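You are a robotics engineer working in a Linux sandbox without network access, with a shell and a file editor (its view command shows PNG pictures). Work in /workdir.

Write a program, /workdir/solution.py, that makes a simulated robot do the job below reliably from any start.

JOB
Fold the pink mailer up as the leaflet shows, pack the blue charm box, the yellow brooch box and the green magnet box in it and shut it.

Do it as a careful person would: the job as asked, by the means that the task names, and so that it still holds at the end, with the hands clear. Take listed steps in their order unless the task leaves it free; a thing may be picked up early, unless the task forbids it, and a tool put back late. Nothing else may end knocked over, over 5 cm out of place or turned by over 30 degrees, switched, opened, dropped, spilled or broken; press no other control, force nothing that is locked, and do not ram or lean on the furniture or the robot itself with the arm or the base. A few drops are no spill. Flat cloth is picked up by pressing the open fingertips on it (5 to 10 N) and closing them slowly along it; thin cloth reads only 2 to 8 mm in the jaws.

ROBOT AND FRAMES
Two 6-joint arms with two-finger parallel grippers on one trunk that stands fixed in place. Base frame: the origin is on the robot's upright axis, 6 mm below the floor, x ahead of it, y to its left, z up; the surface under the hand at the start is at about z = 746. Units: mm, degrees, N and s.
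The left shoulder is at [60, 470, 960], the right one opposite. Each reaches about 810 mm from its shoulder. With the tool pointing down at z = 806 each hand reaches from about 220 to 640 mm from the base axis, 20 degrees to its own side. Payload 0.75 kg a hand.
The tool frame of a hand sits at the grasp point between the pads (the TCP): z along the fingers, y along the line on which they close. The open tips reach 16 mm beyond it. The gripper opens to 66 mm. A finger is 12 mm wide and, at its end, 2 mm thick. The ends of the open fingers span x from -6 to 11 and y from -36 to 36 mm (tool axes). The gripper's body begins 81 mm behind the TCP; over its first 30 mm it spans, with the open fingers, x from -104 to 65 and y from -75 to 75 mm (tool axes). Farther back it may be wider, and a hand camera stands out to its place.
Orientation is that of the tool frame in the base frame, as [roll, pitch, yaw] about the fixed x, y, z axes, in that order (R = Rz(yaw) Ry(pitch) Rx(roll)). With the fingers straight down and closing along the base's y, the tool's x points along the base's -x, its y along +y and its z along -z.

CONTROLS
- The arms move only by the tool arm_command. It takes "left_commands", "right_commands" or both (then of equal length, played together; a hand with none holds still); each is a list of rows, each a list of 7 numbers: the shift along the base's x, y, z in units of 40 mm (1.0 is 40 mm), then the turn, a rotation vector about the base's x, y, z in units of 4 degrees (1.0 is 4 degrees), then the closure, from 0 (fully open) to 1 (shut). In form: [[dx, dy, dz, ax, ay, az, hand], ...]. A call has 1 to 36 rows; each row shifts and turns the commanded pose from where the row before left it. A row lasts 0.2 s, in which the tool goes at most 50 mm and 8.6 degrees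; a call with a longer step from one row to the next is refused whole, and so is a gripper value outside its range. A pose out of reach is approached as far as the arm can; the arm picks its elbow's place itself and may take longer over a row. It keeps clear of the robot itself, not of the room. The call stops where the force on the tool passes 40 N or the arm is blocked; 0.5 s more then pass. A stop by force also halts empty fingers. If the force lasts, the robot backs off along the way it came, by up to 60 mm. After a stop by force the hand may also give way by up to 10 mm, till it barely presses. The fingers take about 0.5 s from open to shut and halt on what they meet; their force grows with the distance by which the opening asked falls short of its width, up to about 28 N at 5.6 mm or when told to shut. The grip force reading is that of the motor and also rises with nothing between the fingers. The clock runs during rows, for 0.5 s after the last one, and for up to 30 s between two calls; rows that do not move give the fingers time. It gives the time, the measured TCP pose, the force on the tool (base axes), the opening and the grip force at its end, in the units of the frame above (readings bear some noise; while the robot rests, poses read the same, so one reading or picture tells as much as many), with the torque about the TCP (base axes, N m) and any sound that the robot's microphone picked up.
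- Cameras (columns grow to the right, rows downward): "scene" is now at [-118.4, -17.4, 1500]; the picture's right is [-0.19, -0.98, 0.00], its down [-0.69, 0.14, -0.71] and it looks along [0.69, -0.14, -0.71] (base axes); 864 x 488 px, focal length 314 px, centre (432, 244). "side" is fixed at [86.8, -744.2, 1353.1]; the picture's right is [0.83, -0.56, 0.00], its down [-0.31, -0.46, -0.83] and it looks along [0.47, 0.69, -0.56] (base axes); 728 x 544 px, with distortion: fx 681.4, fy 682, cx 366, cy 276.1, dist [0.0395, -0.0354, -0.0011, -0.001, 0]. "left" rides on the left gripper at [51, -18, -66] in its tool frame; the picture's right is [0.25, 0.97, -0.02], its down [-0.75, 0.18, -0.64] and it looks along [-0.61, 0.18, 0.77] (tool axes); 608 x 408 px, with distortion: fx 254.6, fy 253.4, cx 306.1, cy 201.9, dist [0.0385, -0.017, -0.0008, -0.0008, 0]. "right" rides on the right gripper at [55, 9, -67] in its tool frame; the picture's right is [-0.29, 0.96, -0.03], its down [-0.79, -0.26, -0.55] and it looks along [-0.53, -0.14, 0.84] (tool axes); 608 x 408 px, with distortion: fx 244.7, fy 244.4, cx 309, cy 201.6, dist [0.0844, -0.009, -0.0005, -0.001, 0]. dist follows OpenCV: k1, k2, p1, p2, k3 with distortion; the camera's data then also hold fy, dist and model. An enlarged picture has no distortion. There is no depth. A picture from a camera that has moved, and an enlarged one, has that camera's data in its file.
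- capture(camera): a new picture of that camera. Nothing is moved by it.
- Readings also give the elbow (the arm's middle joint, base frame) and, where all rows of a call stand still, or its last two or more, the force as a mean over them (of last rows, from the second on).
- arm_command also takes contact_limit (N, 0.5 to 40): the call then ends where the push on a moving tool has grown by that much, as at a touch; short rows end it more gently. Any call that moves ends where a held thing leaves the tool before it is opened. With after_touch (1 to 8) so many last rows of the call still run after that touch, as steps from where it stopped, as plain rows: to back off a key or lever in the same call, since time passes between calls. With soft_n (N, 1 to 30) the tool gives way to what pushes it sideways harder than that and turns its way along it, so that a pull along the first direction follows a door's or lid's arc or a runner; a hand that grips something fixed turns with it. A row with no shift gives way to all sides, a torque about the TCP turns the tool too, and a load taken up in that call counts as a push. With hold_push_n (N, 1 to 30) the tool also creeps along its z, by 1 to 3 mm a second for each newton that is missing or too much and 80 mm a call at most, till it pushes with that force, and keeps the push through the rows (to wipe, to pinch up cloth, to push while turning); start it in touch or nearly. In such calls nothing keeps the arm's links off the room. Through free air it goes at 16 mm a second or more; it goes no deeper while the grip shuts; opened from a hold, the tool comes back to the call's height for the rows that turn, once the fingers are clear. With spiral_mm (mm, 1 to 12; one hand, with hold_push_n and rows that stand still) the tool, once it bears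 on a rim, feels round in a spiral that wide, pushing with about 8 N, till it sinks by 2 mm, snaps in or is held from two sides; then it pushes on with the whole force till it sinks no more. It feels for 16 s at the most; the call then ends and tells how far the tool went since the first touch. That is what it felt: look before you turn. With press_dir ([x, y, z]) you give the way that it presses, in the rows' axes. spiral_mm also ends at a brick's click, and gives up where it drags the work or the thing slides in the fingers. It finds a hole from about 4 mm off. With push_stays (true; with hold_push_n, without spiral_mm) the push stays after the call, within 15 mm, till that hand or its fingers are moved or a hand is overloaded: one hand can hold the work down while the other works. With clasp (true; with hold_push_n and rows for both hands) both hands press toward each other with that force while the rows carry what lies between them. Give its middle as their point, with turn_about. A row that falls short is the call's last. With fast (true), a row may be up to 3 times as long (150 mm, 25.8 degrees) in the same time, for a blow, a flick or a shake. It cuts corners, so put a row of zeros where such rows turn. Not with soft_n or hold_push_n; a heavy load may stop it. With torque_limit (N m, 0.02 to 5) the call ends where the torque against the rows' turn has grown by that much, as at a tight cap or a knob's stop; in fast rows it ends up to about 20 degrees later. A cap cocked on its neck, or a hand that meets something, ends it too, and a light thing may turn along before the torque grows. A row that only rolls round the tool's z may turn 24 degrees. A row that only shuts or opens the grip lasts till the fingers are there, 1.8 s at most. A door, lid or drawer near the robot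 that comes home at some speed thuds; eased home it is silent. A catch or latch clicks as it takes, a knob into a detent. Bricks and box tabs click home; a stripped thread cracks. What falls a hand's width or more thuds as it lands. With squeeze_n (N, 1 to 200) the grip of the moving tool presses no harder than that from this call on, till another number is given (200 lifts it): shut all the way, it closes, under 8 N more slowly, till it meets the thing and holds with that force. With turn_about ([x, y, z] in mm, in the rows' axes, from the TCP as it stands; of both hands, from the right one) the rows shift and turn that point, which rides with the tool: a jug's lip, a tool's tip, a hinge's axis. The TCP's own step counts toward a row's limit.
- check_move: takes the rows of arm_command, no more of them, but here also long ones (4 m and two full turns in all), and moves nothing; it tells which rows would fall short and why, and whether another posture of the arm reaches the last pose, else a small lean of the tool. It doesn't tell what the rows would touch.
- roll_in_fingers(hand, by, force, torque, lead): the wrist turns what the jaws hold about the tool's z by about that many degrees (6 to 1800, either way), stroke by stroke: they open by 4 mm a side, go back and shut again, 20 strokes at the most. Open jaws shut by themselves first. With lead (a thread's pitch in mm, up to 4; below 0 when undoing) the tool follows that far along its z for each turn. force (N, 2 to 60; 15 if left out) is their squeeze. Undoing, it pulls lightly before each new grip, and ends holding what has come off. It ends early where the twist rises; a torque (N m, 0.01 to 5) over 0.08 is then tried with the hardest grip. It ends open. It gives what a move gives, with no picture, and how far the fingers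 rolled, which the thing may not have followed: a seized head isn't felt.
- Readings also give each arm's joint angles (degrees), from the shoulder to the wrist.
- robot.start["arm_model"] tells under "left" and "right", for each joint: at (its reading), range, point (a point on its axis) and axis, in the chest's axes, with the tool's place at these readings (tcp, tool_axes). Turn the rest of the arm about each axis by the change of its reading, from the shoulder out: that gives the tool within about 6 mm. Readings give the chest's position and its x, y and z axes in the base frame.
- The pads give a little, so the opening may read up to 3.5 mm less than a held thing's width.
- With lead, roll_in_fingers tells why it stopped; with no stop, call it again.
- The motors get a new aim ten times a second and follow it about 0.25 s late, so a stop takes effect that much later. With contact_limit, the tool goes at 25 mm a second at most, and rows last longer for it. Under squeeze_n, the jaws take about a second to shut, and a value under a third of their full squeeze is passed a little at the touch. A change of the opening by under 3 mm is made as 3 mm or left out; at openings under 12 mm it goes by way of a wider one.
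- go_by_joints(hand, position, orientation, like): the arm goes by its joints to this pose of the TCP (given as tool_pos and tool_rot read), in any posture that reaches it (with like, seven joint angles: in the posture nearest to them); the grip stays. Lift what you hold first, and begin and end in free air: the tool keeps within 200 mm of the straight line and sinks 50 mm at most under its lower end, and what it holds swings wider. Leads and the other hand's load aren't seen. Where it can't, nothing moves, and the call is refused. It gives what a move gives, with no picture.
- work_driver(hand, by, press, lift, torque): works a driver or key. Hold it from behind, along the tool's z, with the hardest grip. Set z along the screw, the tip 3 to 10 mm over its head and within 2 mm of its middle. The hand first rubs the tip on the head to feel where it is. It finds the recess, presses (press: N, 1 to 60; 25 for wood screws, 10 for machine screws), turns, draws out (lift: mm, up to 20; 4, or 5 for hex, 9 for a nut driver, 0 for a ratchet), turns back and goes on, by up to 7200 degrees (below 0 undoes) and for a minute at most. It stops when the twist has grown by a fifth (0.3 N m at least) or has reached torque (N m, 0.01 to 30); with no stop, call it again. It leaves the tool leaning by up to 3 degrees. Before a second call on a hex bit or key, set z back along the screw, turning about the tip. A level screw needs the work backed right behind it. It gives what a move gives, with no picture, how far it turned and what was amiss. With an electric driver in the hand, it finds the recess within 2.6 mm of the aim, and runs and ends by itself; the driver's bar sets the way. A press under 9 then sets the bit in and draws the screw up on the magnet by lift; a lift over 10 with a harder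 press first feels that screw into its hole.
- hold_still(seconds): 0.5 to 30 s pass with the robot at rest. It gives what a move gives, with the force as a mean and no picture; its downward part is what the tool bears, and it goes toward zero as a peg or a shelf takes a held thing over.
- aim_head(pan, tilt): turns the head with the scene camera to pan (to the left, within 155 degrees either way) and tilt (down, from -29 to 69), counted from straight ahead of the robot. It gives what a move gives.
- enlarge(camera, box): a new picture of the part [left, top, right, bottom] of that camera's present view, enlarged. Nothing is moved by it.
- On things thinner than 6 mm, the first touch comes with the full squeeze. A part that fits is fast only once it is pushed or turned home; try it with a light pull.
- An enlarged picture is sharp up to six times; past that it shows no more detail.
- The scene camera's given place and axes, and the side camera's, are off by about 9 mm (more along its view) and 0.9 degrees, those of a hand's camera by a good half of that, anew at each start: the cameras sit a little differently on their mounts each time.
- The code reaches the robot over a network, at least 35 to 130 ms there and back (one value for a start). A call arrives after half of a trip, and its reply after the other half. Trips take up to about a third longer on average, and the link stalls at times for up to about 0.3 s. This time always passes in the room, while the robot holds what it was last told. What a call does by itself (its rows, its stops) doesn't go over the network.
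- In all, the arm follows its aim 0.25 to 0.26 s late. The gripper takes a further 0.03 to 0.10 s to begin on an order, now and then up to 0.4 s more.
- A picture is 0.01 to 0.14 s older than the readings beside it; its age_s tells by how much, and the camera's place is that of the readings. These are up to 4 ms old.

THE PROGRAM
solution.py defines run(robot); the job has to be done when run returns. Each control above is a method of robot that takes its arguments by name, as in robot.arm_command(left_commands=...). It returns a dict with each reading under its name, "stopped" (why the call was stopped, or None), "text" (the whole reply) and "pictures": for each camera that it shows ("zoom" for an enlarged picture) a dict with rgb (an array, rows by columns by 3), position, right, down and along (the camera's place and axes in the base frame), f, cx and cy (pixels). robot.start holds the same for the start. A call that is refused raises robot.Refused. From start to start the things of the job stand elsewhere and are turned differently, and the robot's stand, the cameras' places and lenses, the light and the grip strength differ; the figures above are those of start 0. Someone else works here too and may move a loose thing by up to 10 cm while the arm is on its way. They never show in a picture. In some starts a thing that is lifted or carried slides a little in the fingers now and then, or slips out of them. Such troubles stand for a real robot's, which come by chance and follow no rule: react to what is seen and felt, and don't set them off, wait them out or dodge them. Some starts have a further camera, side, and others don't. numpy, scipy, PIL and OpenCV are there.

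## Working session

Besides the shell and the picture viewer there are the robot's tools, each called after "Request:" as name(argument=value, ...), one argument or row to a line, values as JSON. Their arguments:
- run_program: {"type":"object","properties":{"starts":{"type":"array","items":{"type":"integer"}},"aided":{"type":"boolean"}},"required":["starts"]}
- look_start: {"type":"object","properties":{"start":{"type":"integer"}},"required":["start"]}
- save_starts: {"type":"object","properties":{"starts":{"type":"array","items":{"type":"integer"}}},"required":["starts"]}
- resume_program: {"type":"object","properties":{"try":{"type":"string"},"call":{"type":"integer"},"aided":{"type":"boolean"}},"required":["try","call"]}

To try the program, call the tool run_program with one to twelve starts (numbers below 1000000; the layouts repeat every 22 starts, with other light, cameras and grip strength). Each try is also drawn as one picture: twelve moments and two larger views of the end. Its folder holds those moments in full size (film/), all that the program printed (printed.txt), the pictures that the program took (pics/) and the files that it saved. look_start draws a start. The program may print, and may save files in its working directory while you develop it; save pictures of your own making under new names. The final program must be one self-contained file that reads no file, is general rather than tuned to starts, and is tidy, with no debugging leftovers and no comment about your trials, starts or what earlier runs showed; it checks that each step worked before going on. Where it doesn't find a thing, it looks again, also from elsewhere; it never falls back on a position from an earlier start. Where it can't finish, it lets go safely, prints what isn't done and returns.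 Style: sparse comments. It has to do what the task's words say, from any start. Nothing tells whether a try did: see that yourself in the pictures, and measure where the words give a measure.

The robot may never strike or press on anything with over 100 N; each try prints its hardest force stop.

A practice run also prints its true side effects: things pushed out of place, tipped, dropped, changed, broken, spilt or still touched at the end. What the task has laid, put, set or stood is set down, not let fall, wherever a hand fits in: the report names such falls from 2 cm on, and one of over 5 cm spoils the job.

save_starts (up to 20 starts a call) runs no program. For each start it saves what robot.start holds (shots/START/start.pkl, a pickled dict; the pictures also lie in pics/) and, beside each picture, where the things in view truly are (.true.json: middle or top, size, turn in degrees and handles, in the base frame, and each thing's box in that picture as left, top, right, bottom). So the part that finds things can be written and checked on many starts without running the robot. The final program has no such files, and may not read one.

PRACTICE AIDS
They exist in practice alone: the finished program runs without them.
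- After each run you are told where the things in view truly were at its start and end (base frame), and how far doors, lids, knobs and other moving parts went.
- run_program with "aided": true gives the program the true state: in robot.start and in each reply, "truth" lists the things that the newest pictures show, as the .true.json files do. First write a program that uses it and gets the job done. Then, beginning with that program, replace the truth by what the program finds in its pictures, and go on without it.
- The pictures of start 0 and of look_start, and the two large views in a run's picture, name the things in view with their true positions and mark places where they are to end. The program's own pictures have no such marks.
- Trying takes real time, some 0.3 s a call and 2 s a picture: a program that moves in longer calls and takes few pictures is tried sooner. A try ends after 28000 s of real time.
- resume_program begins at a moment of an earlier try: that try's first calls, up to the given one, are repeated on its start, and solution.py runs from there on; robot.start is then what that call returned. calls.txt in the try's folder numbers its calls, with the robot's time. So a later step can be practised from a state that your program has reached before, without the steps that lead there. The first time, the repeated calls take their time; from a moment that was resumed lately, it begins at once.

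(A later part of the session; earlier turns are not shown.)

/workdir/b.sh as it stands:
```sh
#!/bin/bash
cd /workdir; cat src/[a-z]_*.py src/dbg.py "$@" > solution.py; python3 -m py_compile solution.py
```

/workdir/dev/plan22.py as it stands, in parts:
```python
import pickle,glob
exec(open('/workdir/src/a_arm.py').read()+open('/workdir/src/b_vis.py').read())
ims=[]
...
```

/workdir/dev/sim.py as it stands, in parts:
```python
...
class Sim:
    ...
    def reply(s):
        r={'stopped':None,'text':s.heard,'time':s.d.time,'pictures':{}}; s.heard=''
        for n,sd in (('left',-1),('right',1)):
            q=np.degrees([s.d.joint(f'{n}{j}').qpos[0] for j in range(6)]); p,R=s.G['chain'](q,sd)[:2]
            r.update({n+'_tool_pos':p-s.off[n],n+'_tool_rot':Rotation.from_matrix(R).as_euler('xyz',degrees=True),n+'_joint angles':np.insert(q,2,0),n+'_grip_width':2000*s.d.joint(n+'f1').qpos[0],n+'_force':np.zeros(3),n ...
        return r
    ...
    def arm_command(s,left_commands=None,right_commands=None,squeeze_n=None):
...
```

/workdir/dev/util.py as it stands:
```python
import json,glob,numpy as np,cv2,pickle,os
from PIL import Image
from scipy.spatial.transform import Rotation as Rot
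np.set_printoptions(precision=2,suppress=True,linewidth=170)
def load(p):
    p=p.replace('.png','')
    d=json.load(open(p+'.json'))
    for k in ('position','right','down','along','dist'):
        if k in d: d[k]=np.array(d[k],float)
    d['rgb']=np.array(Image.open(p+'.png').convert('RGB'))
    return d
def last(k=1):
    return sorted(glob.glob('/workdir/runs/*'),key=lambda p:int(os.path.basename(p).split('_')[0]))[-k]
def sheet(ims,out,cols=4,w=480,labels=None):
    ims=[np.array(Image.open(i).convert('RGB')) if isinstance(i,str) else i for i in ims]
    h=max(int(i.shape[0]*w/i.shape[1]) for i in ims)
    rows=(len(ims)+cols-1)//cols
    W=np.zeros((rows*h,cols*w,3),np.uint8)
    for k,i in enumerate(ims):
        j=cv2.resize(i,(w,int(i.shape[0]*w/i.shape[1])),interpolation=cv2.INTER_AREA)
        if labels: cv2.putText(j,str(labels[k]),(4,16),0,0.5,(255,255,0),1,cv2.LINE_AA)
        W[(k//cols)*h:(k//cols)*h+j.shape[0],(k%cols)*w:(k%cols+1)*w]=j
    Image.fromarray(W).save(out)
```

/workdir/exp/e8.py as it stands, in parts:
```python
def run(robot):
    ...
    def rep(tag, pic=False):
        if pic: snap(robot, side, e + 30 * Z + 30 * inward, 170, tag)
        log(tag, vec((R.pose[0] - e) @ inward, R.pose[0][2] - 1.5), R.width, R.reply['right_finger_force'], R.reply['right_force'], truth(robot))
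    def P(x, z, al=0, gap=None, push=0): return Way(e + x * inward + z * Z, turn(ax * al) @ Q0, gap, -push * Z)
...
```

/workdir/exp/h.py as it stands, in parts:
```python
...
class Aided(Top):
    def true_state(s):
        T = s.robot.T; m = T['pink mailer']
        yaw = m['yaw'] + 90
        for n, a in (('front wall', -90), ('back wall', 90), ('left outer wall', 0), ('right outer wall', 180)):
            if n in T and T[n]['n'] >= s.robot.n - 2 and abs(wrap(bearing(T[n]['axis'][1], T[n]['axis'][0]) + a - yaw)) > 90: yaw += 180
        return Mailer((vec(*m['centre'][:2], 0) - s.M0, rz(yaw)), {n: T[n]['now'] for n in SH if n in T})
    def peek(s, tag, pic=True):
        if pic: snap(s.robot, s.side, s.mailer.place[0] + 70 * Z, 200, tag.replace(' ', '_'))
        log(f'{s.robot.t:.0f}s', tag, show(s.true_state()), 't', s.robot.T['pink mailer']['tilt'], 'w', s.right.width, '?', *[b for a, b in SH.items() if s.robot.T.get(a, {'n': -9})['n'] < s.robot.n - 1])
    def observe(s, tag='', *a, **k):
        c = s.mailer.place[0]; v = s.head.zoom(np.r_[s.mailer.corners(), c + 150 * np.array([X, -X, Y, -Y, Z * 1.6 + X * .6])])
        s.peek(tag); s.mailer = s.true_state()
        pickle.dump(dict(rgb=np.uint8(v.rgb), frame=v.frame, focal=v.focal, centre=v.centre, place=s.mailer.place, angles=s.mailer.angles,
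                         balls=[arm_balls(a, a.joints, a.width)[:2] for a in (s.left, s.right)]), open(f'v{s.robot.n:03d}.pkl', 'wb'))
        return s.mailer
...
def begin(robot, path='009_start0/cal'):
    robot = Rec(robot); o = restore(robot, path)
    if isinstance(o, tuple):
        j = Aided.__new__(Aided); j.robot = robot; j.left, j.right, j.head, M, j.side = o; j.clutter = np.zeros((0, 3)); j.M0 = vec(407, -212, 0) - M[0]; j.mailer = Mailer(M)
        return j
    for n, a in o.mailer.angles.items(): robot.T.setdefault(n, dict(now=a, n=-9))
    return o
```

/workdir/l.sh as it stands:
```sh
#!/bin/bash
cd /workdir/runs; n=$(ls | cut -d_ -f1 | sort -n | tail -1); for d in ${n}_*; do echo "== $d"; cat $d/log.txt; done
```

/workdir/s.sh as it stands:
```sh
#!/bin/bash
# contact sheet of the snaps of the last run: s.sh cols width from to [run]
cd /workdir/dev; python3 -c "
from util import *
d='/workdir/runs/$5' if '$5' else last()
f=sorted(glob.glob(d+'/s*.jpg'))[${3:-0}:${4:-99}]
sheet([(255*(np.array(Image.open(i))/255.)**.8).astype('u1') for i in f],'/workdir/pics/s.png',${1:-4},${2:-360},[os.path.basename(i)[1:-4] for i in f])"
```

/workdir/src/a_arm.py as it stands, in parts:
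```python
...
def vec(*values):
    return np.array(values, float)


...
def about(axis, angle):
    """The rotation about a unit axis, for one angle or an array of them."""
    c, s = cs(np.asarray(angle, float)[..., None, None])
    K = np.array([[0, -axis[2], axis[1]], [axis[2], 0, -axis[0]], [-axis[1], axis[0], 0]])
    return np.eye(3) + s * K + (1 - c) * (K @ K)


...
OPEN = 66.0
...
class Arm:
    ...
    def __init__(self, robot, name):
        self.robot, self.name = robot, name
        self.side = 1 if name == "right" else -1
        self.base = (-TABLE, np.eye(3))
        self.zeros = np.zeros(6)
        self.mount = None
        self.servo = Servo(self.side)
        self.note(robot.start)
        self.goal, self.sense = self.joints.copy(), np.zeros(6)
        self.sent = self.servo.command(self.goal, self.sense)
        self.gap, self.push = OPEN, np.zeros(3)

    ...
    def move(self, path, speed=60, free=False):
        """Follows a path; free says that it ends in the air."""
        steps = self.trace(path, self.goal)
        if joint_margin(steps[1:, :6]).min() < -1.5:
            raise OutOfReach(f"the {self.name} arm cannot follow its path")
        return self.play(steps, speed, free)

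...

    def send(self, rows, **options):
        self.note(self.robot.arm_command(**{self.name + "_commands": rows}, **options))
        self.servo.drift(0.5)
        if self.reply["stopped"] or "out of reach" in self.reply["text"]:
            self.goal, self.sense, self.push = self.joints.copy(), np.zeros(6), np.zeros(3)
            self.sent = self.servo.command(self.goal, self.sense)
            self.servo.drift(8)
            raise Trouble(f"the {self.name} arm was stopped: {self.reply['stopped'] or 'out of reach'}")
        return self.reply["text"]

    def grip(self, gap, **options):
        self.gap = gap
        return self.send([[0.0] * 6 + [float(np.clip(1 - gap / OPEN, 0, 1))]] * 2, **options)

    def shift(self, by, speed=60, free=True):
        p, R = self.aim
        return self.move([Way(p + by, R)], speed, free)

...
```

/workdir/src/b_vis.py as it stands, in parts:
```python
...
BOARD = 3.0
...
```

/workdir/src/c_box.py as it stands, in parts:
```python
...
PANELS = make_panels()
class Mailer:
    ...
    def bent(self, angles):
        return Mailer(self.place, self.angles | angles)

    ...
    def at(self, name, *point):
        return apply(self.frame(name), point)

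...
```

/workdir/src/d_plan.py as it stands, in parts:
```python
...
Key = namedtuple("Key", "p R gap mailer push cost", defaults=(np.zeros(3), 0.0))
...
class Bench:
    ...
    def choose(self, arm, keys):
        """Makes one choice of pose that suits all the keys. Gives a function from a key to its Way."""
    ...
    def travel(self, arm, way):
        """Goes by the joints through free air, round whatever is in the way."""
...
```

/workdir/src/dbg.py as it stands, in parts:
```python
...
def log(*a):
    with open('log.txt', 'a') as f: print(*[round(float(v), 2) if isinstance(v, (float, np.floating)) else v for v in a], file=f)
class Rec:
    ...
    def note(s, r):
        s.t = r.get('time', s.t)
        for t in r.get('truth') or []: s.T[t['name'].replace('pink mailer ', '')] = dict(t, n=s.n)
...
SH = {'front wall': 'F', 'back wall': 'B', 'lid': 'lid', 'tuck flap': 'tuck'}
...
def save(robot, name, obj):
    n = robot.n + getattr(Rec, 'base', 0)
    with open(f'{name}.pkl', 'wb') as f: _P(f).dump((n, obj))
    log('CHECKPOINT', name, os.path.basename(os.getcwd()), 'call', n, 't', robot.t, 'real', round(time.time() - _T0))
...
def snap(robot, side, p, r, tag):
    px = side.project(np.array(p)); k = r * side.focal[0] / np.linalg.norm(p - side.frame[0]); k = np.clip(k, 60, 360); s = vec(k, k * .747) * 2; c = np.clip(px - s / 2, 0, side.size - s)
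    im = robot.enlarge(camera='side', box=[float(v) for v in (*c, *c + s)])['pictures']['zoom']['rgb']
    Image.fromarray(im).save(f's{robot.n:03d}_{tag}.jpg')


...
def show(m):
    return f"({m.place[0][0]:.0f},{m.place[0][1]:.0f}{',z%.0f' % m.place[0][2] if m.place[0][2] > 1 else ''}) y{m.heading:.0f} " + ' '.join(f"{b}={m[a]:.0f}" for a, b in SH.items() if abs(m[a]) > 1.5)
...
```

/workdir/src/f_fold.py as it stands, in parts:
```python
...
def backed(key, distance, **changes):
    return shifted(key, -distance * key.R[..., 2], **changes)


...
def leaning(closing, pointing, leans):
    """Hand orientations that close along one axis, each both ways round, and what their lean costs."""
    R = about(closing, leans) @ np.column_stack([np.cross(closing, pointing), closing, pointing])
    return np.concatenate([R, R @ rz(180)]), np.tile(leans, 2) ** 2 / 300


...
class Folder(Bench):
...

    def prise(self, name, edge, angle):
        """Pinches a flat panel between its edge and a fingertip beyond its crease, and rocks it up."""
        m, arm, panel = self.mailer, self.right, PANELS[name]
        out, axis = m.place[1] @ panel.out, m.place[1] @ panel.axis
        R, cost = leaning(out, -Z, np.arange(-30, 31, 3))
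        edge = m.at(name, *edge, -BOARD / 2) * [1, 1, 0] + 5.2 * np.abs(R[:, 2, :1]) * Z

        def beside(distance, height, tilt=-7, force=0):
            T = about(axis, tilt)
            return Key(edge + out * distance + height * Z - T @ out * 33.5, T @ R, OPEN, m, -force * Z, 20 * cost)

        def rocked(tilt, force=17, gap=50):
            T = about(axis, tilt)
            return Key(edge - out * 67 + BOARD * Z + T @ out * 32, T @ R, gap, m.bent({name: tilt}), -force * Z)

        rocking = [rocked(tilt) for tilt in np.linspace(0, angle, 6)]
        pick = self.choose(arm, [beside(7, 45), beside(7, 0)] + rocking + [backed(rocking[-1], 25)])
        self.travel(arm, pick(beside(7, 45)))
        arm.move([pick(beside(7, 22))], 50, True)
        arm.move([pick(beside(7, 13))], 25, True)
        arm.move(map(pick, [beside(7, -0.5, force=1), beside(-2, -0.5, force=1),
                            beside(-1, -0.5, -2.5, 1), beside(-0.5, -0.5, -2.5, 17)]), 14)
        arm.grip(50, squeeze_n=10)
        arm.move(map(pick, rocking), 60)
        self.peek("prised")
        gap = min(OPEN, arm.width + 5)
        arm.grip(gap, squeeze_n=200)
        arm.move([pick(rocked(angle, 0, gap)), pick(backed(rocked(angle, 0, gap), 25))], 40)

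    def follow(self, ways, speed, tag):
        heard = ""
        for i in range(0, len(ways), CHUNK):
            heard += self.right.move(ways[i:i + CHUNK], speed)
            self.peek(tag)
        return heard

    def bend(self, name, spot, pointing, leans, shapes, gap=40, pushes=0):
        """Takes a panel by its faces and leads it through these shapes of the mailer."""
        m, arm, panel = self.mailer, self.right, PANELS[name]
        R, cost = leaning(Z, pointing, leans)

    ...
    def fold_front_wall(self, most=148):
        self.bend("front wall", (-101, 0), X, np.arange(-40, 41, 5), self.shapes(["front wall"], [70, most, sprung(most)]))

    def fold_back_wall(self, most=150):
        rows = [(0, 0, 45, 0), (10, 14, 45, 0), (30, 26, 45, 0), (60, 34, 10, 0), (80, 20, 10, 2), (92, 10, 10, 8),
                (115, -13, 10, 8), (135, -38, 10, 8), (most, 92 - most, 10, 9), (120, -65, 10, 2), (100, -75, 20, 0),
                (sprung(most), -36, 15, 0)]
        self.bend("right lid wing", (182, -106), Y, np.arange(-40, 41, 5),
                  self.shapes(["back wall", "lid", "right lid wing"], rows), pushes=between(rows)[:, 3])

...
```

```bash
cd /workdir; for r in 012 013 014 015 016 017 018 019 020; do echo == $r; head -14 runs/${r}_start0/log.txt 2>/dev/null | cut -c1-170; done | head -90; grep -n "squeeze" exp/e[0-9].py | cut -c1-260
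```

```text
== 012
[-1.9 -0.6  2.7] [56.9 52.8 68.4  4.2 27.3  0.1] [-2.0, 2.7, 25.7]
   ! 5 ["right hand out of reach, approached as far as the arm can: row 8 (row 8: the arm would meet the robot's body; short by 10.0 mm and 0.0 degrees)"]
   ! 6 ["right hand out of reach, approached as far as the arm can: row 1 (row 1: the arm would meet the robot's body; short by 16.0 mm and 0.0 degrees)"]
in [-72.8  40.3] [2.0, 2.5, 3.6] M[407, -212, 747] y3 t0 
a15 [-78.1  44.8] [0.4, 0.2, -5.9] M[407, -212, 747] y3 t0 
a30 [-73.  58.] [-1.5, -2.2, -5.9] M[407, -212, 747] y3 t0 
a45 [-64.8  68.8] [-2.4, -2.3, -6.6] M[407, -212, 747] y3 t0 
out [-101.8   79.7] [3.3, 7.8, -4.7] M[407, -212, 747] y3 t0 
wait [-101.8   79.7] [4.1, 6.8, -5.7] M[407, -212, 747] y3 t0 
wait [-101.8   79.7] [3.7, 7.1, -5.4] M[407, -212, 747] y3 t0 
   ! 16 ["right hand out of reach, approached as far as the arm can: row 6 (row 6: the arm would meet the robot's body; short by 5.0 mm and 0.0 degrees)"]
a70 [-79.8  84.5] [-0.9, -1.4, -6.7] M[407, -212, 747] y3 t0 
out [-142.1   58.3] [3.3, 7.6, -5.6] M[407, -212, 747] y3 t0 
wait [-142.2   58.3] [1.8, 7.1, -5.7] M[407, -212, 747] y3 t0 
== 013
[  11.6    0.1 -743.9] [  -3.1    1.2 -750.2] [ 405.3 -214.5    0. ]
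dict_keys(['stopped', 'text', 'right hand would fall short', 'truth', 'pictures'])
0 0 3 right hand would fall short: row 19, 20, 21, 22, 23, 24, 25, 26, 27, 28, 29, 30, 31 (row 19: the arm would meet the robot's body; short by 5.0 mm and 0.0 degrees; n
0 0 60 right hand would fall short: row 24, 25, 26, 27, 28, 29, 30, 31 (row 24: the arm would meet the robot's body; short by 10.0 mm and 0.0 degrees; no clear posture re
0 15 3 right hand would fall short: row 16, 17, 18, 19, 20, 21, 22, 23, 24, 25, 26, 27, 28, 29, 30, 31 (row 16: the arm would meet the robot's body; short by 9.0 mm and 0
0 15 60 right hand would fall short: row 23, 24, 25, 26, 27, 28, 29, 30, 31 (row 23: the arm would meet the robot's body; short by 11.0 mm and 0.0 degrees; no clear postu
0 25 3 right hand would fall short: row 15, 16, 17, 18, 19, 20, 21, 22, 23, 24, 25, 26, 27, 28, 29, 30, 31 (row 15: the arm would meet the robot's body; short by 13.0 mm 
0 25 60 right hand would fall short: row 22, 23, 24, 25, 26, 27, 28, 29, 30, 31 (row 22: the arm would meet the robot's body; short by 10.0 mm and 0.0 degrees; no clear p
0 45 3 right hand would fall short: row 11, 12, 13, 14, 15, 16, 17, 18, 19, 20, 21, 22, 23, 24, 25, 26, 27, 28, 29, 30, 31 (row 11: the arm would meet the robot's body; s
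0 45 60 right hand would fall short: row 13, 14, 15, 16, 17, 18, 19, 20, 21, 22, 23, 24, 25, 26, 27, 28, 29, 30, 31 (row 13: the arm would meet the robot's body; short by
90 0 3 right hand would fall short: row 17, 18, 19, 20, 21, 22, 23, 24, 25, 26, 27, 28, 29, 30, 31 (row 17: the arm would meet the robot's body; short by 6.0 mm and 0.0 d
90 0 60 right hand would fall short: row 23, 24, 25, 26, 27, 28, 29, 30, 31 (row 23: the arm would meet the robot's body; short by 4.0 mm and 0.0 degrees; no clear postur
90 15 3 right hand would fall short: row 15, 16, 17, 18, 19, 20, 21, 22, 23, 24, 25, 26, 27, 28, 29, 30, 31 (row 15: the arm would meet the robot's body; short by 12.0 mm
90 15 60 right hand would fall short: row 22, 23, 24, 25, 26, 27, 28, 29, 30, 31 (row 22: the arm would meet the robot's body; short by 5.0 mm and 1.0 degrees; no clear p
== 014
[-2.  -1.2  2.6] [56.9 52.8 68.4  4.2 27.3  0.1] [-2.0, 3.4, 24.8]
   ! 6 ['stops so far: 1, the hardest at 40 N', 'stopped in row 9 (right hand): the force on the tool passed its limit at 40 N (the readings are from after the stop); the
== 015
[-1.8 -1.4  2.9] [56.9 52.8 68.4  4.2 27.3  0.1] [-1.4, 1.9, 18.1]
above [-70.6   8.2] [2.7, 2.2, 3.3] M[408, -212, 747] y3 t0 
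down-2 [-70.1   1.4] [0.5, 0.2, 3.8] M[408, -212, 747] y3 t0 
down0 [-69.4   0. ] [1.2, 1.9, 4.1] M[408, -212, 747] y3 t0 
down1.5 [-69.4  -1.1] [-0.5, 0.3, 6.4] M[408, -212, 747] y3 t0 
down3 [-69.2  -1.1] [-2.3, 1.6, 14.1] M[407, -212, 747] y3 t0 
in66 [-65.5  -0.9] [-6.5, -6.9, 3.1] M[407, -212, 747] y3 t0 
in64 [-64.3  -0.7] [-6.0, -5.4, 1.9] M[407, -212, 747] y3 t0 
in62 [-62.9  -0.7] [-6.6, -6.2, 3.5] M[407, -212, 747] y3 t0 
in60 [-62.6  -1. ] [-9.1, -6.3, 4.3] M[407, -212, 747] y3 t0 
a15 [-57.6  16. ] [-1.8, -2.9, -6.2] M[409, -212, 747] y3 t0 F=1 Lfe=1 Lbe=1
a30 [-51.3  29.6] [-2.2, -1.9, -7.5] M[409, -212, 747] y3 t0 F=1 Lfe=1 Lbe=1
a45 [-44.1  42.9] [-1.9, -1.6, -7.3] M[409, -212, 747] y3 t0 F=1 Lfe=1 Lbe=1
under [-36.7  36.5] [-6.6, -5.0, 1.6] M[409, -212, 747] y3 t0 F=1 Lfe=1 Lbe=1
== 016
right [ 300. -420.    0.]
[1.83 0.36 0.58] [-3.78 -0.57  0.03] [-5.8 -1.9 16.3] [-0.12 -0.18  0.11  0.21 -0.62 -0.32] [ 0.15  2.62 -1.18  0.03 -1.42 -0.  ]
[ 1.73  0.46 -1.32] [-3.68 -0.68 -0.07] [-7.2 -1.2 24.3] [-0.09  0.25  0.13  0.13 -1.07 -0.21] [-0.06  4.25 -0.92 -0.06 -1.76 -0.03]
[ 4.73  0.56 -1.32] [-3.68 -0.77 -0.07] [-11.8  -1.7  26.4] [-0.23  0.54 -0.48  0.19 -0.75 -0.42] [-0.17  4.06 -2.66 -0.16 -2.47 -0.06]
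[ 1.73  0.46 -1.32] [-3.68 -0.68 -0.07] [-8.2 -2.7 25.5] [-0.09  0.25  0.13  0.13 -1.07 -0.21] [ 0.23  4.22 -1.48  0.05 -2.11 -0.02]
[-1.27  0.46 -1.32] [-3.62 -0.74 -0.09] [-1.5 -2.5 28. ] [ 0.05  0.03  0.59  0.21 -1.12 -0.15] [ 0.52  6.19  1.99  0.21 -0.75  0.01]
[ 1.73  0.46 -1.32] [-3.62 -0.74 -0.09] [-5.5 -4.  29.7] [-0.12  0.32 -0.02  0.28 -0.8  -0.38] [ 0.67  5.87  0.28  0.23 -1.5   0.01]
[ 1.63  3.26 -1.32] [-3.51 -0.62 -0.11] [ -8.8 -10.5  31.3] [ 0.42  0.4  -0.2   0.59 -0.62 -0.13] [ 2.03  5.6  -1.53  0.68 -2.25  0.03]
[ 1.63  0.36 -1.32] [-3.51 -0.72 -0.11] [-9.5 -4.8 28.1] [-0.23  0.33 -0.05  0.6  -0.71 -0.8 ] [ 0.56  4.98 -1.54  0.27 -1.99  0.08]
[ 1.73 -2.54 -1.32] [-3.62 -0.74 -0.09] [-6.7  1.4 26.6] [-0.8   0.25  0.13  0.3  -0.9  -1.08] [-0.72  5.08 -0.07 -0.18 -1.44  0.02]
[ 1.73  0.46 -1.32] [-3.62 -0.74 -0.09] [-6.2 -3.7 29. ] [-0.12  0.32 -0.02  0.28 -0.8  -0.38] [ 0.61  5.59 -0.08  0.15 -1.6  -0.04]
[1.73 0.46 0.68] [-3.62 -0.74 -0.09] [-6.4 -3.7 25.4] [-0.12 -0.15 -0.02  0.35 -0.34 -0.46] [ 0.53  4.94 -0.32  0.2  -1.36  0.02]
[1.93 0.36 2.48] [-3.82 -0.63  0.11] [-3.2 -2.1 11.8] [-0.15 -0.55 -0.06  0.42  0.1  -0.57] [ 0.28  2.41 -0.12  0.16 -0.52  0.04]
[2.03 0.26 4.38] [-3.95 -0.5   0.22] [-2.5 -0.7  2.6] [-0.16 -1.01 -0.01  0.42  0.42 -0.59] [-0.02  0.45 -0.61  0.05 -0.2   0.04]
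== 017
above [-66.8   5.2] [0.  7.5] 65.9 0.1 [0.6, 1.7, 4.1] M[407, -212, 747] y3 t0 
down [-65.   -0.7] [1.9 1.8] 65.9 0.0 [1.2, 2.4, 8.8] M[407, -212, 747] y3 t0 
grip [-63.7  -0.5] [1.  1.7] 63.8 7.8 [-0.8, -0.1, 13.0] M[407, -212, 747] y3 t0 
a10 [-62.5  10.7] [1.1 1.6] 63.2 5.0 [-11.4, -6.6, 13.6] M[407, -212, 747] y3 t0 F=10
a20 [-49.7  17.2] [-2.7  2.1] 48.3 0.4 [-4.4, -3.8, 4.7] M[405, -212, 747] y3 t0 F=1
a30 [-30.4  12.3] [-22.2   7.8] 8.4 0.0 [-4.3, -1.9, 3.0] M[402, -213, 747] y3 t0 F=1
open [-57.7  32.7] [-2.1  1.7] 62.6 0.1 [-7.2, -2.4, 22.3] M[411, -210, 747] y4 t0 
away [-53.2  73. ] [ 6.  41.8] 65.9 0.1 [-2.1, -2.1, -6.7] M[416, -208, 747] y4 t0 F=1
wait [-53.2  73. ] [ 6.  41.9] 65.9 0.0 [-2.5, -1.7, -6.4] M[416, -208, 747] y4 t0 F=1
wait [-53.2  73. ] [ 6.  41.9] 65.9 0.0 [-2.2, -1.2, -6.0] M[416, -208, 747] y4 t0 F=1
[ 414.2 -210.9    0. ]
above [-65.2   5.7] [1.7 8.4] 65.9 0.0 [1.8, 2.3, 3.7] M[416, -208, 747] y4 t0 F=1
down [-66.2  -1.1] [0.3 1.1] 65.5 0.1 [2.0, 2.8, 19.6] M[416, -208, 747] y4 t0 F=1
grip [-63.8  -1.1] [-0.6  1.1] 62.2 5.7 [2.8, 0.9, 13.5] M[416, -208, 747] y4 t0 
== 018
M[449, -206, 816] y4 t14 F=24
[-1.2 -1.6  2.7] [53.7 56.2 61.3  4.1 31.   0.1] [10.2, -16.3, 11.2]
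a70 [-26.3  48.6] [-10.1, -7.5, 0.8] M[451, -207, 752] y6 t3 F=69 Lfe=-1 Lbe=2 Lo=2 Li=1
out [-59.7   5.6] [-2.6, -0.3, 6.3] M[452, -207, 747] y7 t0 F=19 Lfe=-1 Lbe=1 Li=1
wait [-59.7   5.6] [-3.0, -0.7, 6.4] M[452, -207, 747] y7 t0 F=19 Lfe=-1 Lbe=1 Li=1
a90 [-4.9 53.2] [-10.4, -6.0, 1.3] M[458, -207, 750] y9 t2 F=80 Lfe=-1 Lbe=2 Lo=2 Li=1
out [-55.8   6.1] [2.4, 0.3, 3.9] M[458, -207, 747] y9 t0 F=39 Lfe=-1 Lbe=1 Li=1 Lw=1
wait [-55.8   6.1] [1.1, 1.5, 4.0] M[458, -207, 747] y9 t0 F=39 Lfe=-1 Lbe=1 Li=1 Lw=1
a110 [14.6 53.4] [-11.2, -4.9, 3.8] M[459, -207, 747] y9 t0 F=97 Lfe=-8 Lbe=1 Li=1 Lw=1?
out [-56.3   7. ] [3.7, 1.8, 4.2] M[459, -207, 747] y9 t0 F=48 Lfe=-1 Lbe=1 Li=1 Lw=1
wait [-56.3   6.9] [2.1, 0.9, 3.7] M[459, -207, 747] y9 t0 F=48 Lfe=-1 Lbe=1 Li=1 Lw=1
exp/e3.py:29:        R.grip(59, squeeze_n=10); rep('grip')
exp/e3.py:31:        R.grip(66, squeeze_n=200); rep('open')
```

```bash
cd /workdir; tail -n +12 runs/017_start0/log.txt | cut -c1-130 | head -24; sed -n 18,32p exp/e3.py; cat runs/027_start0/log.txt | cut -c1-150; sed -n '/^def run/,$p' runs/027_start0/solution.py | cut -c1-220
```

```text
above [-65.2   5.7] [1.7 8.4] 65.9 0.0 [1.8, 2.3, 3.7] M[416, -208, 747] y4 t0 F=1
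down [-66.2  -1.1] [0.3 1.1] 65.5 0.1 [2.0, 2.8, 19.6] M[416, -208, 747] y4 t0 F=1
grip [-63.8  -1.1] [-0.6  1.1] 62.2 5.7 [2.8, 0.9, 13.5] M[416, -208, 747] y4 t0 
a10 [-62.7  10.4] [-0.7  1.3] 61.7 3.8 [-10.2, -7.1, 13.8] M[416, -208, 747] y4 t0 F=11
a20 [-59.7  20.7] [-0.8  1.7] 60.9 6.5 [-9.7, -6.5, 11.4] M[416, -208, 747] y4 t0 F=20
a30 [-55.1  30.7] [-0.8  1.9] 60.5 5.1 [-12.6, -8.0, 12.8] M[416, -208, 747] y4 t0 F=30
a40 [-47.6  39.9] [0.3 2.5] 59.8 8.1 [-13.1, -5.8, 13.3] M[417, -208, 747] y4 t0 F=40
a50 [-39.7  47.7] [1.2 3. ] 59.6 7.3 [-13.3, -6.5, 15.3] M[418, -208, 747] y4 t0 F=49
a60 [-35.3  51. ] [1.4 2.8] 59.6 7.0 [-14.8, -6.6, 16.0] M[418, -208, 747] y4 t0 F=54
open [-36.4  53.3] [2.  1.8] 63.2 0.1 [-12.4, -7.9, 16.2] M[418, -208, 747] y4 t0 F=24
away [-36.2  93.2] [ 4.  39.9] 65.7 0.0 [12.4, 8.0, -4.9] M[420, -210, 778] y4 t8 F=24 B=1
wait [-36.2  93.2] [ 4.  39.9] 65.7 0.3 [12.6, 6.4, -5.7] M[420, -210, 778] y4 t8 F=24 B=1
wait [-36.3  93.2] [ 3.9 39.9] 65.7 0.5 [10.8, 6.6, -6.7] M[420, -210, 778] y4 t8 F=24 B=1
CHECKPOINT out 017_start0 call 88 t 184.9 real 99
        return P((xo + xi) / 2, z + h, 0, float(np.clip(xi - xo - 1 + extra, 0, 66)))
    def O(x, z, al, push=0):
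        T = turn(ax * al); return Way(e + x * inward + z * Z + T @ inward * 33.5, T @ Q0, None, -push * Z)
    def I(al, push=0, h=0):
        T = turn(ax * al); return Way(e + 3.5 * inward + 1.5 * Z - T @ (inward * 33 - h * Z), T @ Q0, None, -push * Z)
    R.swing(*O(-68, 60, -7)[:2], 66); R.move([O(-68, 20, -7)], 50, True); R.move([O(-68, 5, -7)], 20, True); rep('above')
    for top in (32, 52):
        R.move([O(-68, 5, -7)], 30, True)
        R.move([O(-68, -1.5, -7, 1), O(-61, -1.5, -7, 1)], 10); rep('slid')
        p, Q = R.pose; x0 = (p - e) @ inward - 33.3; e = e + (x0 + 63) * inward
        R.move([O(-63, -1.5, -2.6, 1), O(-63, -1.5, -2.6, 12)], 10); rep('down')
        R.grip(59, squeeze_n=10); rep('grip')
        R.move([I(a, 12) for a in range(0, top + 1, 4)], 60); rep(f'a{top}', 1)
        R.grip(66, squeeze_n=200); rep('open')
        R.move([I(top, 0), I(top, 0, 30)], 30); rep('away'); e = frame()
145s  (404,-215) y3  t 0 w 65.7 ? F lid tuck Lw Rfe Rw
   plan r 7@3 7@3 34@-177
grip [ 117.4 -100.7   -2.4] [  52.2 -100.4    3. ] [ 0.2 -0.  -0.3] 64.3 8.0 [ -2.2  52.8 -71.7] 0.8 1.0
a1 [ 115.9 -101.    -2.4] [  51.7 -100.6    2.9] [ 0.   0.2 -0.4] 63.0 8.6 [ -6.8  39.5 -66.9] 10.7 1.4
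a2 [ 115.3 -100.2   -2. ] [ 50.9 -99.7   3.1] [ 0.1  0.3 -0.5] 62.8 8.1 [-12.5  29.7 -60.7] 18.2 1.7
a3 [ 116.7 -100.    -1.7] [  58.5 -100.4    3.1] [ 0.2  0.2 -0.6] 56.7 8.2 [-24.4  20.2 -48.4] 22.8 2.4
a4 [ 116.2 -100.3   -1.2] [  58.  -100.6    3.4] [ 0.1  0.4 -0.6] 56.5 8.2 [-51.3  13.4 -20.6] 29.4 1.7
170s prised (401,-216) y2 B=29 Rbe=2 t 0 w 56.5 ? F lid tuck Lw Rfe Ri
grip [125.1 -96.3   1.3] [ 70.8 -97.8   4.4] [ 0.3 -1.  -0.4] 53.3 4.0 [ -2.5  52.2 -71.6] -0.0 1.1
a1 [117.6 -96.9   9.3] [ 66.6 -98.3   3.2] [ 0.2  0.1 -0.4] 50.6 0.1 [ -7.5  37.1 -66.2] 0.0 0.0
a2 [113.6 -97.5  15.6] [ 63.7 -99.2   3.4] [-0.   0.7 -0.1] 50.8 0.0 [-16.1  25.9 -57.5] 0.8 -0.1
a3 [111.1 -97.5  23.1] [ 63.8 -99.    3.5] [-0.2  0.6 -0.3] 50.8 0.0 [-38.8  15.7 -33.7] 0.8 -0.1
a4 [106.8 -97.6  28.9] [ 62.5 -99.1   3.6] [0.1 1.  0. ] 50.8 0.1 [-90.4  11.9  18.8] 1.7 -0.1
192s prised (399,-216) y1 B=2 t 0 w 50.8 ? F lid tuck Lw Rfe Ri
202s  (399,-216) y1 B=3 t 0 w 65.9 ? F lid tuck Lw Rfe Ri
def run(robot):
    j = begin(robot, '024_start0/p1'); r = j.robot; R = j.right; j.observe()
    mv = R.move; e = j.mailer.at('back wall', 117, -99, 0)
    def rep(tag):
        snap(r, j.side, e + vec(-10, 0, 20), 45, tag)
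        p, Q = R.pose; y = Q[:, 1] * np.sign(Q[0, 1]) * (R.width / 2 + .5); m = j.true_state(); I = invert(m.place)
        log(tag, apply(invert(m.frame('right back ear')), p + y), apply(I, p - y), rotvec(Q @ R.aim[1].T), R.width, R.reply['right_finger_force'], R.joints[3:], m['back wall'], m['right back ear'])
    def move(path, speed=60, free=False):
        path = list(path)
        if len(path) == 5:
            rep('grip')
            for i in range(1, 5): mv(path[i:i + 1], speed); rep(f'a{i}')
        else: mv(path, speed, free)
    R.move = move
    j.prise('back wall',(117,-101),(28, 34)); j.observe()
```

```bash
cd /workdir; cat > exp/e.py <<'EOF'
def trial(j, name, edge, offs, pre=3, squeeze=10, press=15):
    m, arm, panel = j.mailer, j.right, PANELS[name]
    out, axis = m.place[1] @ panel.out, m.place[1] @ panel.axis
    R, cost = leaning(out, -Z, np.arange(-30, 31, 3))
    e0 = m.at(name, *edge, -BOARD / 2) * [1, 1, 0]; edge = e0 + 5.2 * np.abs(R[:, 2, :1]) * Z
    def key(finger, x, z, tilt, force=0, gap=OPEN):
        T = about(axis, tilt)
        return Key(edge + out * x + z * Z - finger * T @ out * 33.5, T @ R, gap, m, -force * Z, 20 * cost)
    def tip(f):
        p, Q = arm.pose; p = p + f * Q[:, 1] * np.sign(Q[:, 1] @ out) * (arm.width / 2 + .5) - e0
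        return vec(p @ out, p[2])
    def rep(tag): log('  ', tag, tip(1), tip(-1), arm.width, arm.reply['right_finger_force'], arm.reply['right_force'], show(j.true_state()))
    pick = j.choose(arm, [key(1, 8, 45, -7), key(1, 8, 0, -7), key(-1, -67, 3, 12)])
    j.travel(arm, pick(key(1, 8, 45, -7)))
    arm.move([pick(key(1, 8, 12, -7))], 40, True)
    arm.move(map(pick, [key(1, 8, 0, -7), key(1, 8, 0, -7, 9)]), 20); rep('outer'); zo = tip(1)[1]
    arm.move(map(pick, [key(-1, -59, zo + 3, -2.5, 9), key(-1, -59, zo + 3, 2, 9)]), 20); rep('inner'); zi = tip(-1)[1]
    level = -np.degrees((zi - zo) / 67); log(name, 'level', level)
    for off in offs:
        log(' off', off)
        arm.move([pick(key(1, 8, zo + 12, level - 4))], 30, True)
        arm.move([pick(key(1, 8, zo + 5, level - 4))], 30, True)
        arm.move(map(pick, [key(1, 7, zo, level - 4, 1), key(1, -pre, zo, level - 4, 1)]), 14); rep('slid'); x = tip(1)[0]
        arm.move(map(pick, [key(1, x, zo, level + off, 1), key(1, x, zo, level + off, press)]), 14); rep('down')
        arm.grip(56, squeeze_n=squeeze); rep('grip'); x = tip(-1)[0] - (66 - arm.width) / 2
        arm.move([pick(key(-1, x, zi, t, press, 56)) for t in (level + 2, 5, 11)], 30); rep('rock')
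        snap(j.robot, j.side, e0 - 25 * out + 10 * Z, 50, f'{SH[name]}{off}'); log('   =>', j.true_state()[name])
        arm.grip(66, squeeze_n=200)
        arm.move([pick(key(-1, x, zi + h, 11)) for h in (0, 10)], 30)
def run(robot):
    j = begin(robot, '029_start0/f')
    trial(j, 'front wall', (-119.5, 0), (0, -1.2, 1.2)); j.right.shift(40 * Z); j.observe()
    trial(j, 'right lid wing', (182, -136.2), (0, -1.2, 1.2)); j.right.shift(40 * Z); j.observe()
    trial(j, 'right inner wall', (0, -224.3), (0, -1.2, 1.2))
EOF
./b.sh exp/h.py exp/e.py
```

```text
(no output)
```

Request:
resume_program(
  try="029_start0",
  call=63,
  aided=true,
)

```text
start 0: the program crashed; ended at 189 s after 21 calls; force stops 1, the hardest at 50 N; side effects: mailer front is still touched; mailer left inner is still touched; picture: runs/030_start0/film.png
truly, at the start (base frame, mm): pink mailer middle [407.0, -212.0, 747.0], turned -87.0 degrees; blue charm box middle [514.0, 93.0, 759.0], turned -51.0 degrees; pink mailer inside top [411.0, -212.0, 749.0], turned -87.0 degrees; yellow brooch box middle [340.0, 71.0, 759.0], turned -22.0 degrees; green magnet box middle [420.0, 90.0, 759.0], turned 131.0 degrees; white order tray middle [423.0, 79.0, 752.0], turned -85.0 degrees; pink mailer left inner wall middle [397.0, -18.0, 747.0], turned to 0.0 degrees (shut 90.0, open 0.0); pink mailer left wall top middle [398.0, -52.0, 747.0], turned to 0.0 degrees (shut 90.0, open 0.0); pink mailer left outer wall middle [400.0, -87.0, 747.0], turned to -0.0 degrees (shut 90.0, open 0.0); pink mailer left front ear middle [314.0, -102.0, 747.0], turned to -0.0 degrees (shut 90.0, open 0.0); pink mailer front wall middle [320.0, -217.0, 747.0], turned to 0.0 degrees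 (shut 90.0, open 0.0); pink mailer left back ear middle [487.0, -92.0, 747.0], turned to 0.0 degrees (shut 90.0, open 0.0); apple doll arm middle [542.0, 261.0, 767.0], turned -87.0 degrees; pink mailer right front ear middle [327.0, -332.0, 747.0], turned to -0.0 degrees (shut 90.0, open 0.0); pink mailer right outer wall middle [414.0, -337.0, 747.0], turned to -0.0 degrees (shut 90.0, open 0.0); pink mailer back wall middle [495.0, -207.0, 747.0], turned to -0.0 degrees (shut 90.0, open 0.0)
truly, at the end (base frame, mm): pink mailer middle [408.0, -212.0, 747.0], turned -87.0 degrees; blue charm box middle [514.0, 93.0, 759.0], turned -51.0 degrees; pink mailer inside top [412.0, -212.0, 749.0], turned -87.0 degrees; yellow brooch box middle [340.0, 71.0, 759.0], turned -22.0 degrees; green magnet box middle [420.0, 90.0, 759.0], turned 131.0 degrees; pink mailer left inner wall middle [397.0, -18.0, 747.0], turned to 0.3 degrees (shut 90.0, open 0.0); pink mailer front wall middle [320.0, -217.0, 747.0], turned to -0.0 degrees (shut 90.0, open 0.0); pink mailer left wall top middle [399.0, -52.0, 747.0], turned to -0.4 degrees (shut 90.0, open 0.0); pink mailer left outer wall middle [401.0, -87.0, 747.0], turned to 0.0 degrees (shut 90.0, open 0.0); white order tray middle [423.0, 79.0, 752.0], turned -85.0 degrees; pink mailer left front ear middle [315.0, -102.0, 747.0], turned to 0.0 degrees (shut 90.0, open 0.0); pink mailer left back ear middle [488.0, -92.0, 747.0], turned to 0.0 degrees (shut 90.0, open 0.0); pink mailer right front ear middle [328.0, -332.0, 747.0], turned to 0.0 degrees (shut 90.0, open 0.0); pink mailer right outer wall middle [415.0, -337.0, 747.0], turned to 0.0 degrees (shut 90.0, open 0.0); pink mailer back wall middle [496.0, -207.0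, 747.0], turned to -0.0 degrees (shut 90.0, open 0.0); pink mailer right wall top middle [417.0, -372.0, 747.0], turned to -0.0 degrees (shut 90.0, open 0.0)
truly, parts that move: pink mailer left inner wall turns from 90 (shut) to 0 (open) degrees: 0 at the start, 0 to 0.5 on the way, 0.3 at the end; pink mailer left wall top turns from 90 (shut) to 0 (open) degrees: 0 at the start, -0.4 to 0 on the way, -0.4 at the end; pink mailer left outer wall turns from 90 (shut) to 0 (open) degrees: -0 at the start, -0 to -0 on the way, 0 at the end; pink mailer left front ear turns from 90 (shut) to 0 (open) degrees: -0 at the start, -0 to -0 on the way, 0 at the end; pink mailer front wall turns from 90 (shut) to 0 (open) degrees: 0 at the start, 0 to 0 on the way, -0 at the end; pink mailer left back ear turns from 90 (shut) to 0 (open) degrees: 0 at the start, 0 to 0 on the way, 0 at the end; pink mailer right front ear turns from 90 (shut) to 0 (open) degrees: -0 at the start, -0 to -0 on the way, 0 at the end; pink mailer right outer wall turns from 90 (shut) to 0 (open) degrees: -0 at the start, -0 to -0 on the way, 0 at the end
Traceback (most recent call last):
  File "solution.py", line 1138, in run
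    trial(j, 'front wall', (-119.5, 0), (0, -1.2, 1.2)); j.right.shift(40 * Z); j.observe()
    ~~~~~^^^^^^^^^^^^^^^^^^^^^^^^^^^^^^^^^^^^^^^^^^^^^^
  File "solution.py", line 1134, in trial
    arm.grip(66, squeeze_n=200)
    ~~~~~~~~^^^^^^^^^^^^^^^^^^^
  File "solution.py", line 277, in grip
    return self.send([[0.0] * 6 + [float(np.clip(1 - gap / OPEN, 0, 1))]] * 2, **options)
           ~~~~~~~~~^^^^^^^^^^^^^^^^^^^^^^^^^^^^^^^^^^^^^^^^^^^^^^^^^^^^^^^^^^^^^^^^^^^^^
  File "solution.py", line 272, in send
    raise Trouble(f"the {self.name} arm was stopped: {self.reply['stopped'] or 'out of reach'}")
<run_path>.Trouble: the right arm was stopped: stopped in row 1 (right hand): the force on the tool passed its limit at 50 N (the readings are from after the stop); the commanded pose is now the measured one
```

```bash
cd /workdir; ./l.sh; ./s.sh 4 340
```

```text
== 030_start0
   plan r 7@-177 7@-177 12@3
   outer [9.9 0.2] [-55.9   7.8] 65.3 0.1 [-1.5, -0.7, 13.4] (406,-215) y3 
   inner [9.1 6. ] [-57.1   3.1] 65.3 0.1 [-9.1, -7.1, 15.3] (406,-215) y3 
front wall level -2.44
 off 0
   slid [9.1 0.2] [-57.7   6. ] 66.1 0.7 [-23.1, -14.0, 20.3] (406,-215) y3 
   down [9.3 0.2] [-57.6   2.9] 65.9 0.1 [3.6, 2.7, 25.0] (406,-215) y3 
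   grip [5.8 0. ] [-56.5   2.8] 61.3 7.3 [4.7, 1.3, 17.0] (406,-215) y3 
   rock [-0.4 13.2] [-56.6   2.9] 56.1 0.0 [-5.5, -8.0, 19.3] (406,-215) y3 
   => 0.0
 off -1.2
   slid [4.8 0.1] [-61.8   6.5] 65.9 0.1 [-17.1, -9.5, 13.2] (406,-215) y3 
   down [3.4 0.1] [-62.4   4. ] 64.9 0.1 [2.2, 1.7, 19.5] (406,-215) y3 
   grip [3.5 0. ] [-54.3   3. ] 56.9 1.6 [-1.2, 3.0, 26.4] (406,-215) y3 
   rock [ 0.5 13.4] [-54.7   2.8] 55.2 0.0 [-9.6, -7.7, 22.1] (406,-215) y3 
   => 0.0
   ! 21 ['stops so far: 1, the hardest at 50 N', 'stopped in row 1 (right hand): the force on the tool passed its limit at 50 N (the readings are from after the stop); the commanded pose is now the measured one']
```

```bash
cd /workdir; python3 - <<'EOF'
s=open('src/f_fold.py').read()
a=s.index("    def prise("); b=s.index("    def follow(")
s=s[:a]+'''    def prise(self, name, edge, angle):
        """Pinches a flat panel between its edge and a fingertip at its crease, and rocks it up."""
        m, arm, panel = self.mailer, self.right, PANELS[name]
        out, axis = m.place[1] @ panel.out, m.place[1] @ panel.axis
        R, cost = leaning(out, -Z, np.arange(-30, 31, 3))
        edge = m.at(name, *edge, -BOARD / 2) * [1, 1, 0]

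        def key(finger, x, z, tilt, force=0, width=OPEN, gap=OPEN):
            T = about(axis, tilt)
            p = edge + out * x + z * Z - finger * T @ out * (width + 1) / 2
            return Key(p, T @ R, gap, m.bent({name: max(tilt, m[name])}), -force * Z, 20 * cost)

        def tip(finger):
            p, Q = arm.pose
            p = p + finger * Q[:, 1] * np.sign(Q[:, 1] @ out) * (arm.width + 1) / 2 - edge
            return p @ out, p[2]

        def go(speed, *keys, free=False):
            arm.move(map(pick, keys), speed, free)
            log('     ', vec(*tip(1)), vec(*tip(-1)), arm.width, arm.reply['right_finger_force'], arm.reply['right_force'])

        pick = self.choose(arm, [key(1, 5, 45, -7), key(1, 5, 0, -7), backed(key(-1, -62, 3, angle), 25)]
                           + [key(-1, -62, 3, tilt) for tilt in np.linspace(angle, 0, 4)])
        self.travel(arm, pick(key(1, 5, 45, -7)))
        for beside in (4, 7, 10):
            go(40, key(1, beside, 20, -7), free=True)
            go(25, key(1, beside, 8, -7), free=True)
            go(20, key(1, beside, 0, -7), key(1, beside, 0, -7, 9))
            table = tip(1)[1]
            go(20, key(1, beside, table, -2.5, 9), key(-1, beside - 67, table + 3, 2, 13))
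            x, card = tip(-1)
            if card > table + 1.3:
                break
        tilt = np.degrees((table + 0.5 - card) / 67)
        for _ in range(3):
            go(20, key(-1, x, card, tilt, 13))
            if tip(1)[1] < table + 1.1:
                break
            tilt -= np.degrees((tip(1)[1] - table - 0.4) / 67)
        width = min(OPEN, -x - 1)
        arm.grip(width - 14, squeeze_n=9)
        go(2, key(-1, x, card, tilt + 3, 15, width, width - 14))
        go(50, *(key(-1, x, card, t, 15, width, width - 14) for t in np.linspace(3, angle, 6)))
        self.peek("prised")
        arm.squeeze = 200
        gap = min(OPEN, arm.width + 6)
        go(40, key(-1, x, card, angle, 0, gap, gap), backed(key(-1, x, card, angle, 0, gap, gap), 25))

'''+s[b:]
s=s.replace("arm.grip(width - 14, squeeze_n=9)","arm.squeeze = 9\n        arm.grip(width - 14)")
open('src/f_fold.py','w').write(s)
s=open('src/a_arm.py').read()
s=s.replace("""    def send(self, rows, **options):
        self.note(self.robot.arm_command(**{self.name + "_commands": rows}, **options))""","""    def send(self, rows):
        self.note(self.robot.arm_command(**{self.name + "_commands": rows}, squeeze_n=self.squeeze))""")
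s=s.replace("def grip(self, gap, **options):","def grip(self, gap):").replace("]] * 2, **options)","]] * 2)")
s=s.replace("self.gap, self.push = OPEN, np.zeros(3)","self.gap, self.squeeze, self.push = OPEN, 200, np.zeros(3)")
open('src/a_arm.py','w').write(s)
EOF
echo "Arm.squeeze = 200" >> src/dbg.py
cat > exp/e.py <<'EOF'
def run(robot):
    global CHUNK
    j = begin(robot, '029_start0/f')
    j.prise('front wall',(-119.5,0),40); j.observe('f')
    j.prise('right inner wall',(0,-224.3),40); j.observe('i')
    j.prise('right lid wing',(182,-136.2),36); j.observe('w'); j.save('w')
    CHUNK=4
    if j.mailer['front wall']>8: j.fold_front_wall(); j.observe('F'); j.save('F')
    CHUNK=3
    if j.mailer['right lid wing']>8: j.fold_back_wall(); j.observe('B'); j.save('B')
EOF
./b.sh exp/h.py exp/e.py
```

```text
(no output)
```

Request:
resume_program(
  try="029_start0",
  call=63,
  aided=true,
)

```text
start 0: the program ran to its end; ended at 262 s after 68 calls; force stops 0; side effects: mailer left inner is still touched; picture: runs/031_start0/film.png
truly, at the start (base frame, mm): pink mailer middle [407.0, -212.0, 747.0], turned -87.0 degrees; blue charm box middle [514.0, 93.0, 759.0], turned -51.0 degrees; pink mailer inside top [411.0, -212.0, 749.0], turned -87.0 degrees; yellow brooch box middle [340.0, 71.0, 759.0], turned -22.0 degrees; green magnet box middle [420.0, 90.0, 759.0], turned 131.0 degrees; white order tray middle [423.0, 79.0, 752.0], turned -85.0 degrees; pink mailer left inner wall middle [397.0, -18.0, 747.0], turned to 0.0 degrees (shut 90.0, open 0.0); pink mailer left wall top middle [398.0, -52.0, 747.0], turned to 0.0 degrees (shut 90.0, open 0.0); pink mailer left outer wall middle [400.0, -87.0, 747.0], turned to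 -0.0 degrees (shut 90.0, open 0.0); pink mailer left front ear middle [314.0, -102.0, 747.0], turned to -0.0 degrees (shut 90.0, open 0.0); pink mailer front wall middle [320.0, -217.0, 747.0], turned to 0.0 degrees (shut 90.0, open 0.0); pink mailer left back ear middle [487.0, -92.0, 747.0], turned to 0.0 degrees (shut 90.0, open 0.0); apple doll arm middle [542.0, 261.0, 767.0], turned -87.0 degrees; pink mailer right front ear middle [327.0, -332.0, 747.0], turned to -0.0 degrees (shut 90.0, open 0.0); pink mailer right outer wall middle [414.0, -337.0, 747.0], turned to -0.0 degrees (shut 90.0, open 0.0); pink mailer back wall middle [495.0, -207.0, 747.0], turned to -0.0 degrees (shut 90.0, open 0.0)
truly, at the end (base frame, mm): pink mailer middle [406.0, -213.0, 747.0], turned -87.0 degrees; blue charm box middle [514.0, 93.0, 759.0], turned -51.0 degrees; pink mailer inside top [410.0, -212.0, 749.0], turned -87.0 degrees; yellow brooch box middle [340.0, 71.0, 759.0], turned -22.0 degrees; green magnet box middle [420.0, 90.0, 759.0], turned 131.0 degrees; pink mailer left inner wall middle [397.0, -19.0, 747.0], turned to 0.5 degrees (shut 90.0, open 0.0); pink mailer left wall top middle [398.0, -53.0, 747.0], turned to -0.4 degrees (shut 90.0, open 0.0); pink mailer left outer wall middle [400.0, -88.0, 747.0], turned to -0.0 degrees (shut 90.0, open 0.0); pink mailer right lid wing middle [539.0, -311.0, 838.0], turned to 17.4 degrees (shut 90.0, open 0.0); pink mailer left back ear middle [471.0, -95.0, 774.0], turned to -1.2 degrees (shut 90.0, open 0.0); white order tray middle [423.0, 79.0, 752.0], turned -85.0 degrees; pink mailer right back ear middle [482.0, -324.0, 774.0], turned to -1.4 degrees (shut 90.0, open 0.0); pink mailer left front ear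 middle [314.0, -102.0, 748.0], turned to 1.1 degrees (shut 90.0, open 0.0); pink mailer right inner wall middle [414.0, -405.0, 757.0], turned to 16.8 degrees (shut 90.0, open 0.0); pink mailer right wall top middle [413.0, -372.0, 748.0], turned to 0.0 degrees (shut 90.0, open 0.0); pink mailer lid middle [538.0, -207.0, 832.0], turned to -31.3 degrees (shut 90.0, open 0.0)
truly, parts that move: pink mailer left inner wall turns from 90 (shut) to 0 (open) degrees: 0 at the start, 0 to 4.5 on the way, 0.5 at the end; pink mailer left wall top turns from 90 (shut) to 0 (open) degrees: 0 at the start, -0.4 to 2.5 on the way, -0.4 at the end; pink mailer left outer wall turns from 90 (shut) to 0 (open) degrees: -0 at the start, -9.4 to 1.5 on the way, -0 at the end; pink mailer left front ear turns from 90 (shut) to 0 (open) degrees: -0 at the start, -0 to 1.1 on the way, 1.1 at the end; pink mailer front wall turns from 90 (shut) to 0 (open) degrees: 0 at the start, 0 to 0 on the way, 0 at the end; pink mailer left back ear turns from 90 (shut) to 0 (open) degrees: 0 at the start, -1.2 to 1.1 on the way, -1.2 at the end; pink mailer right front ear turns from 90 (shut) to 0 (open) degrees: -0 at the start, -0 to -0 on the way, 0 at the end; pink mailer right outer wall turns from 90 (shut) to 0 (open) degrees: -0 at the start, -0.1 to 2.5 on the way, 2.5 at the end
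```

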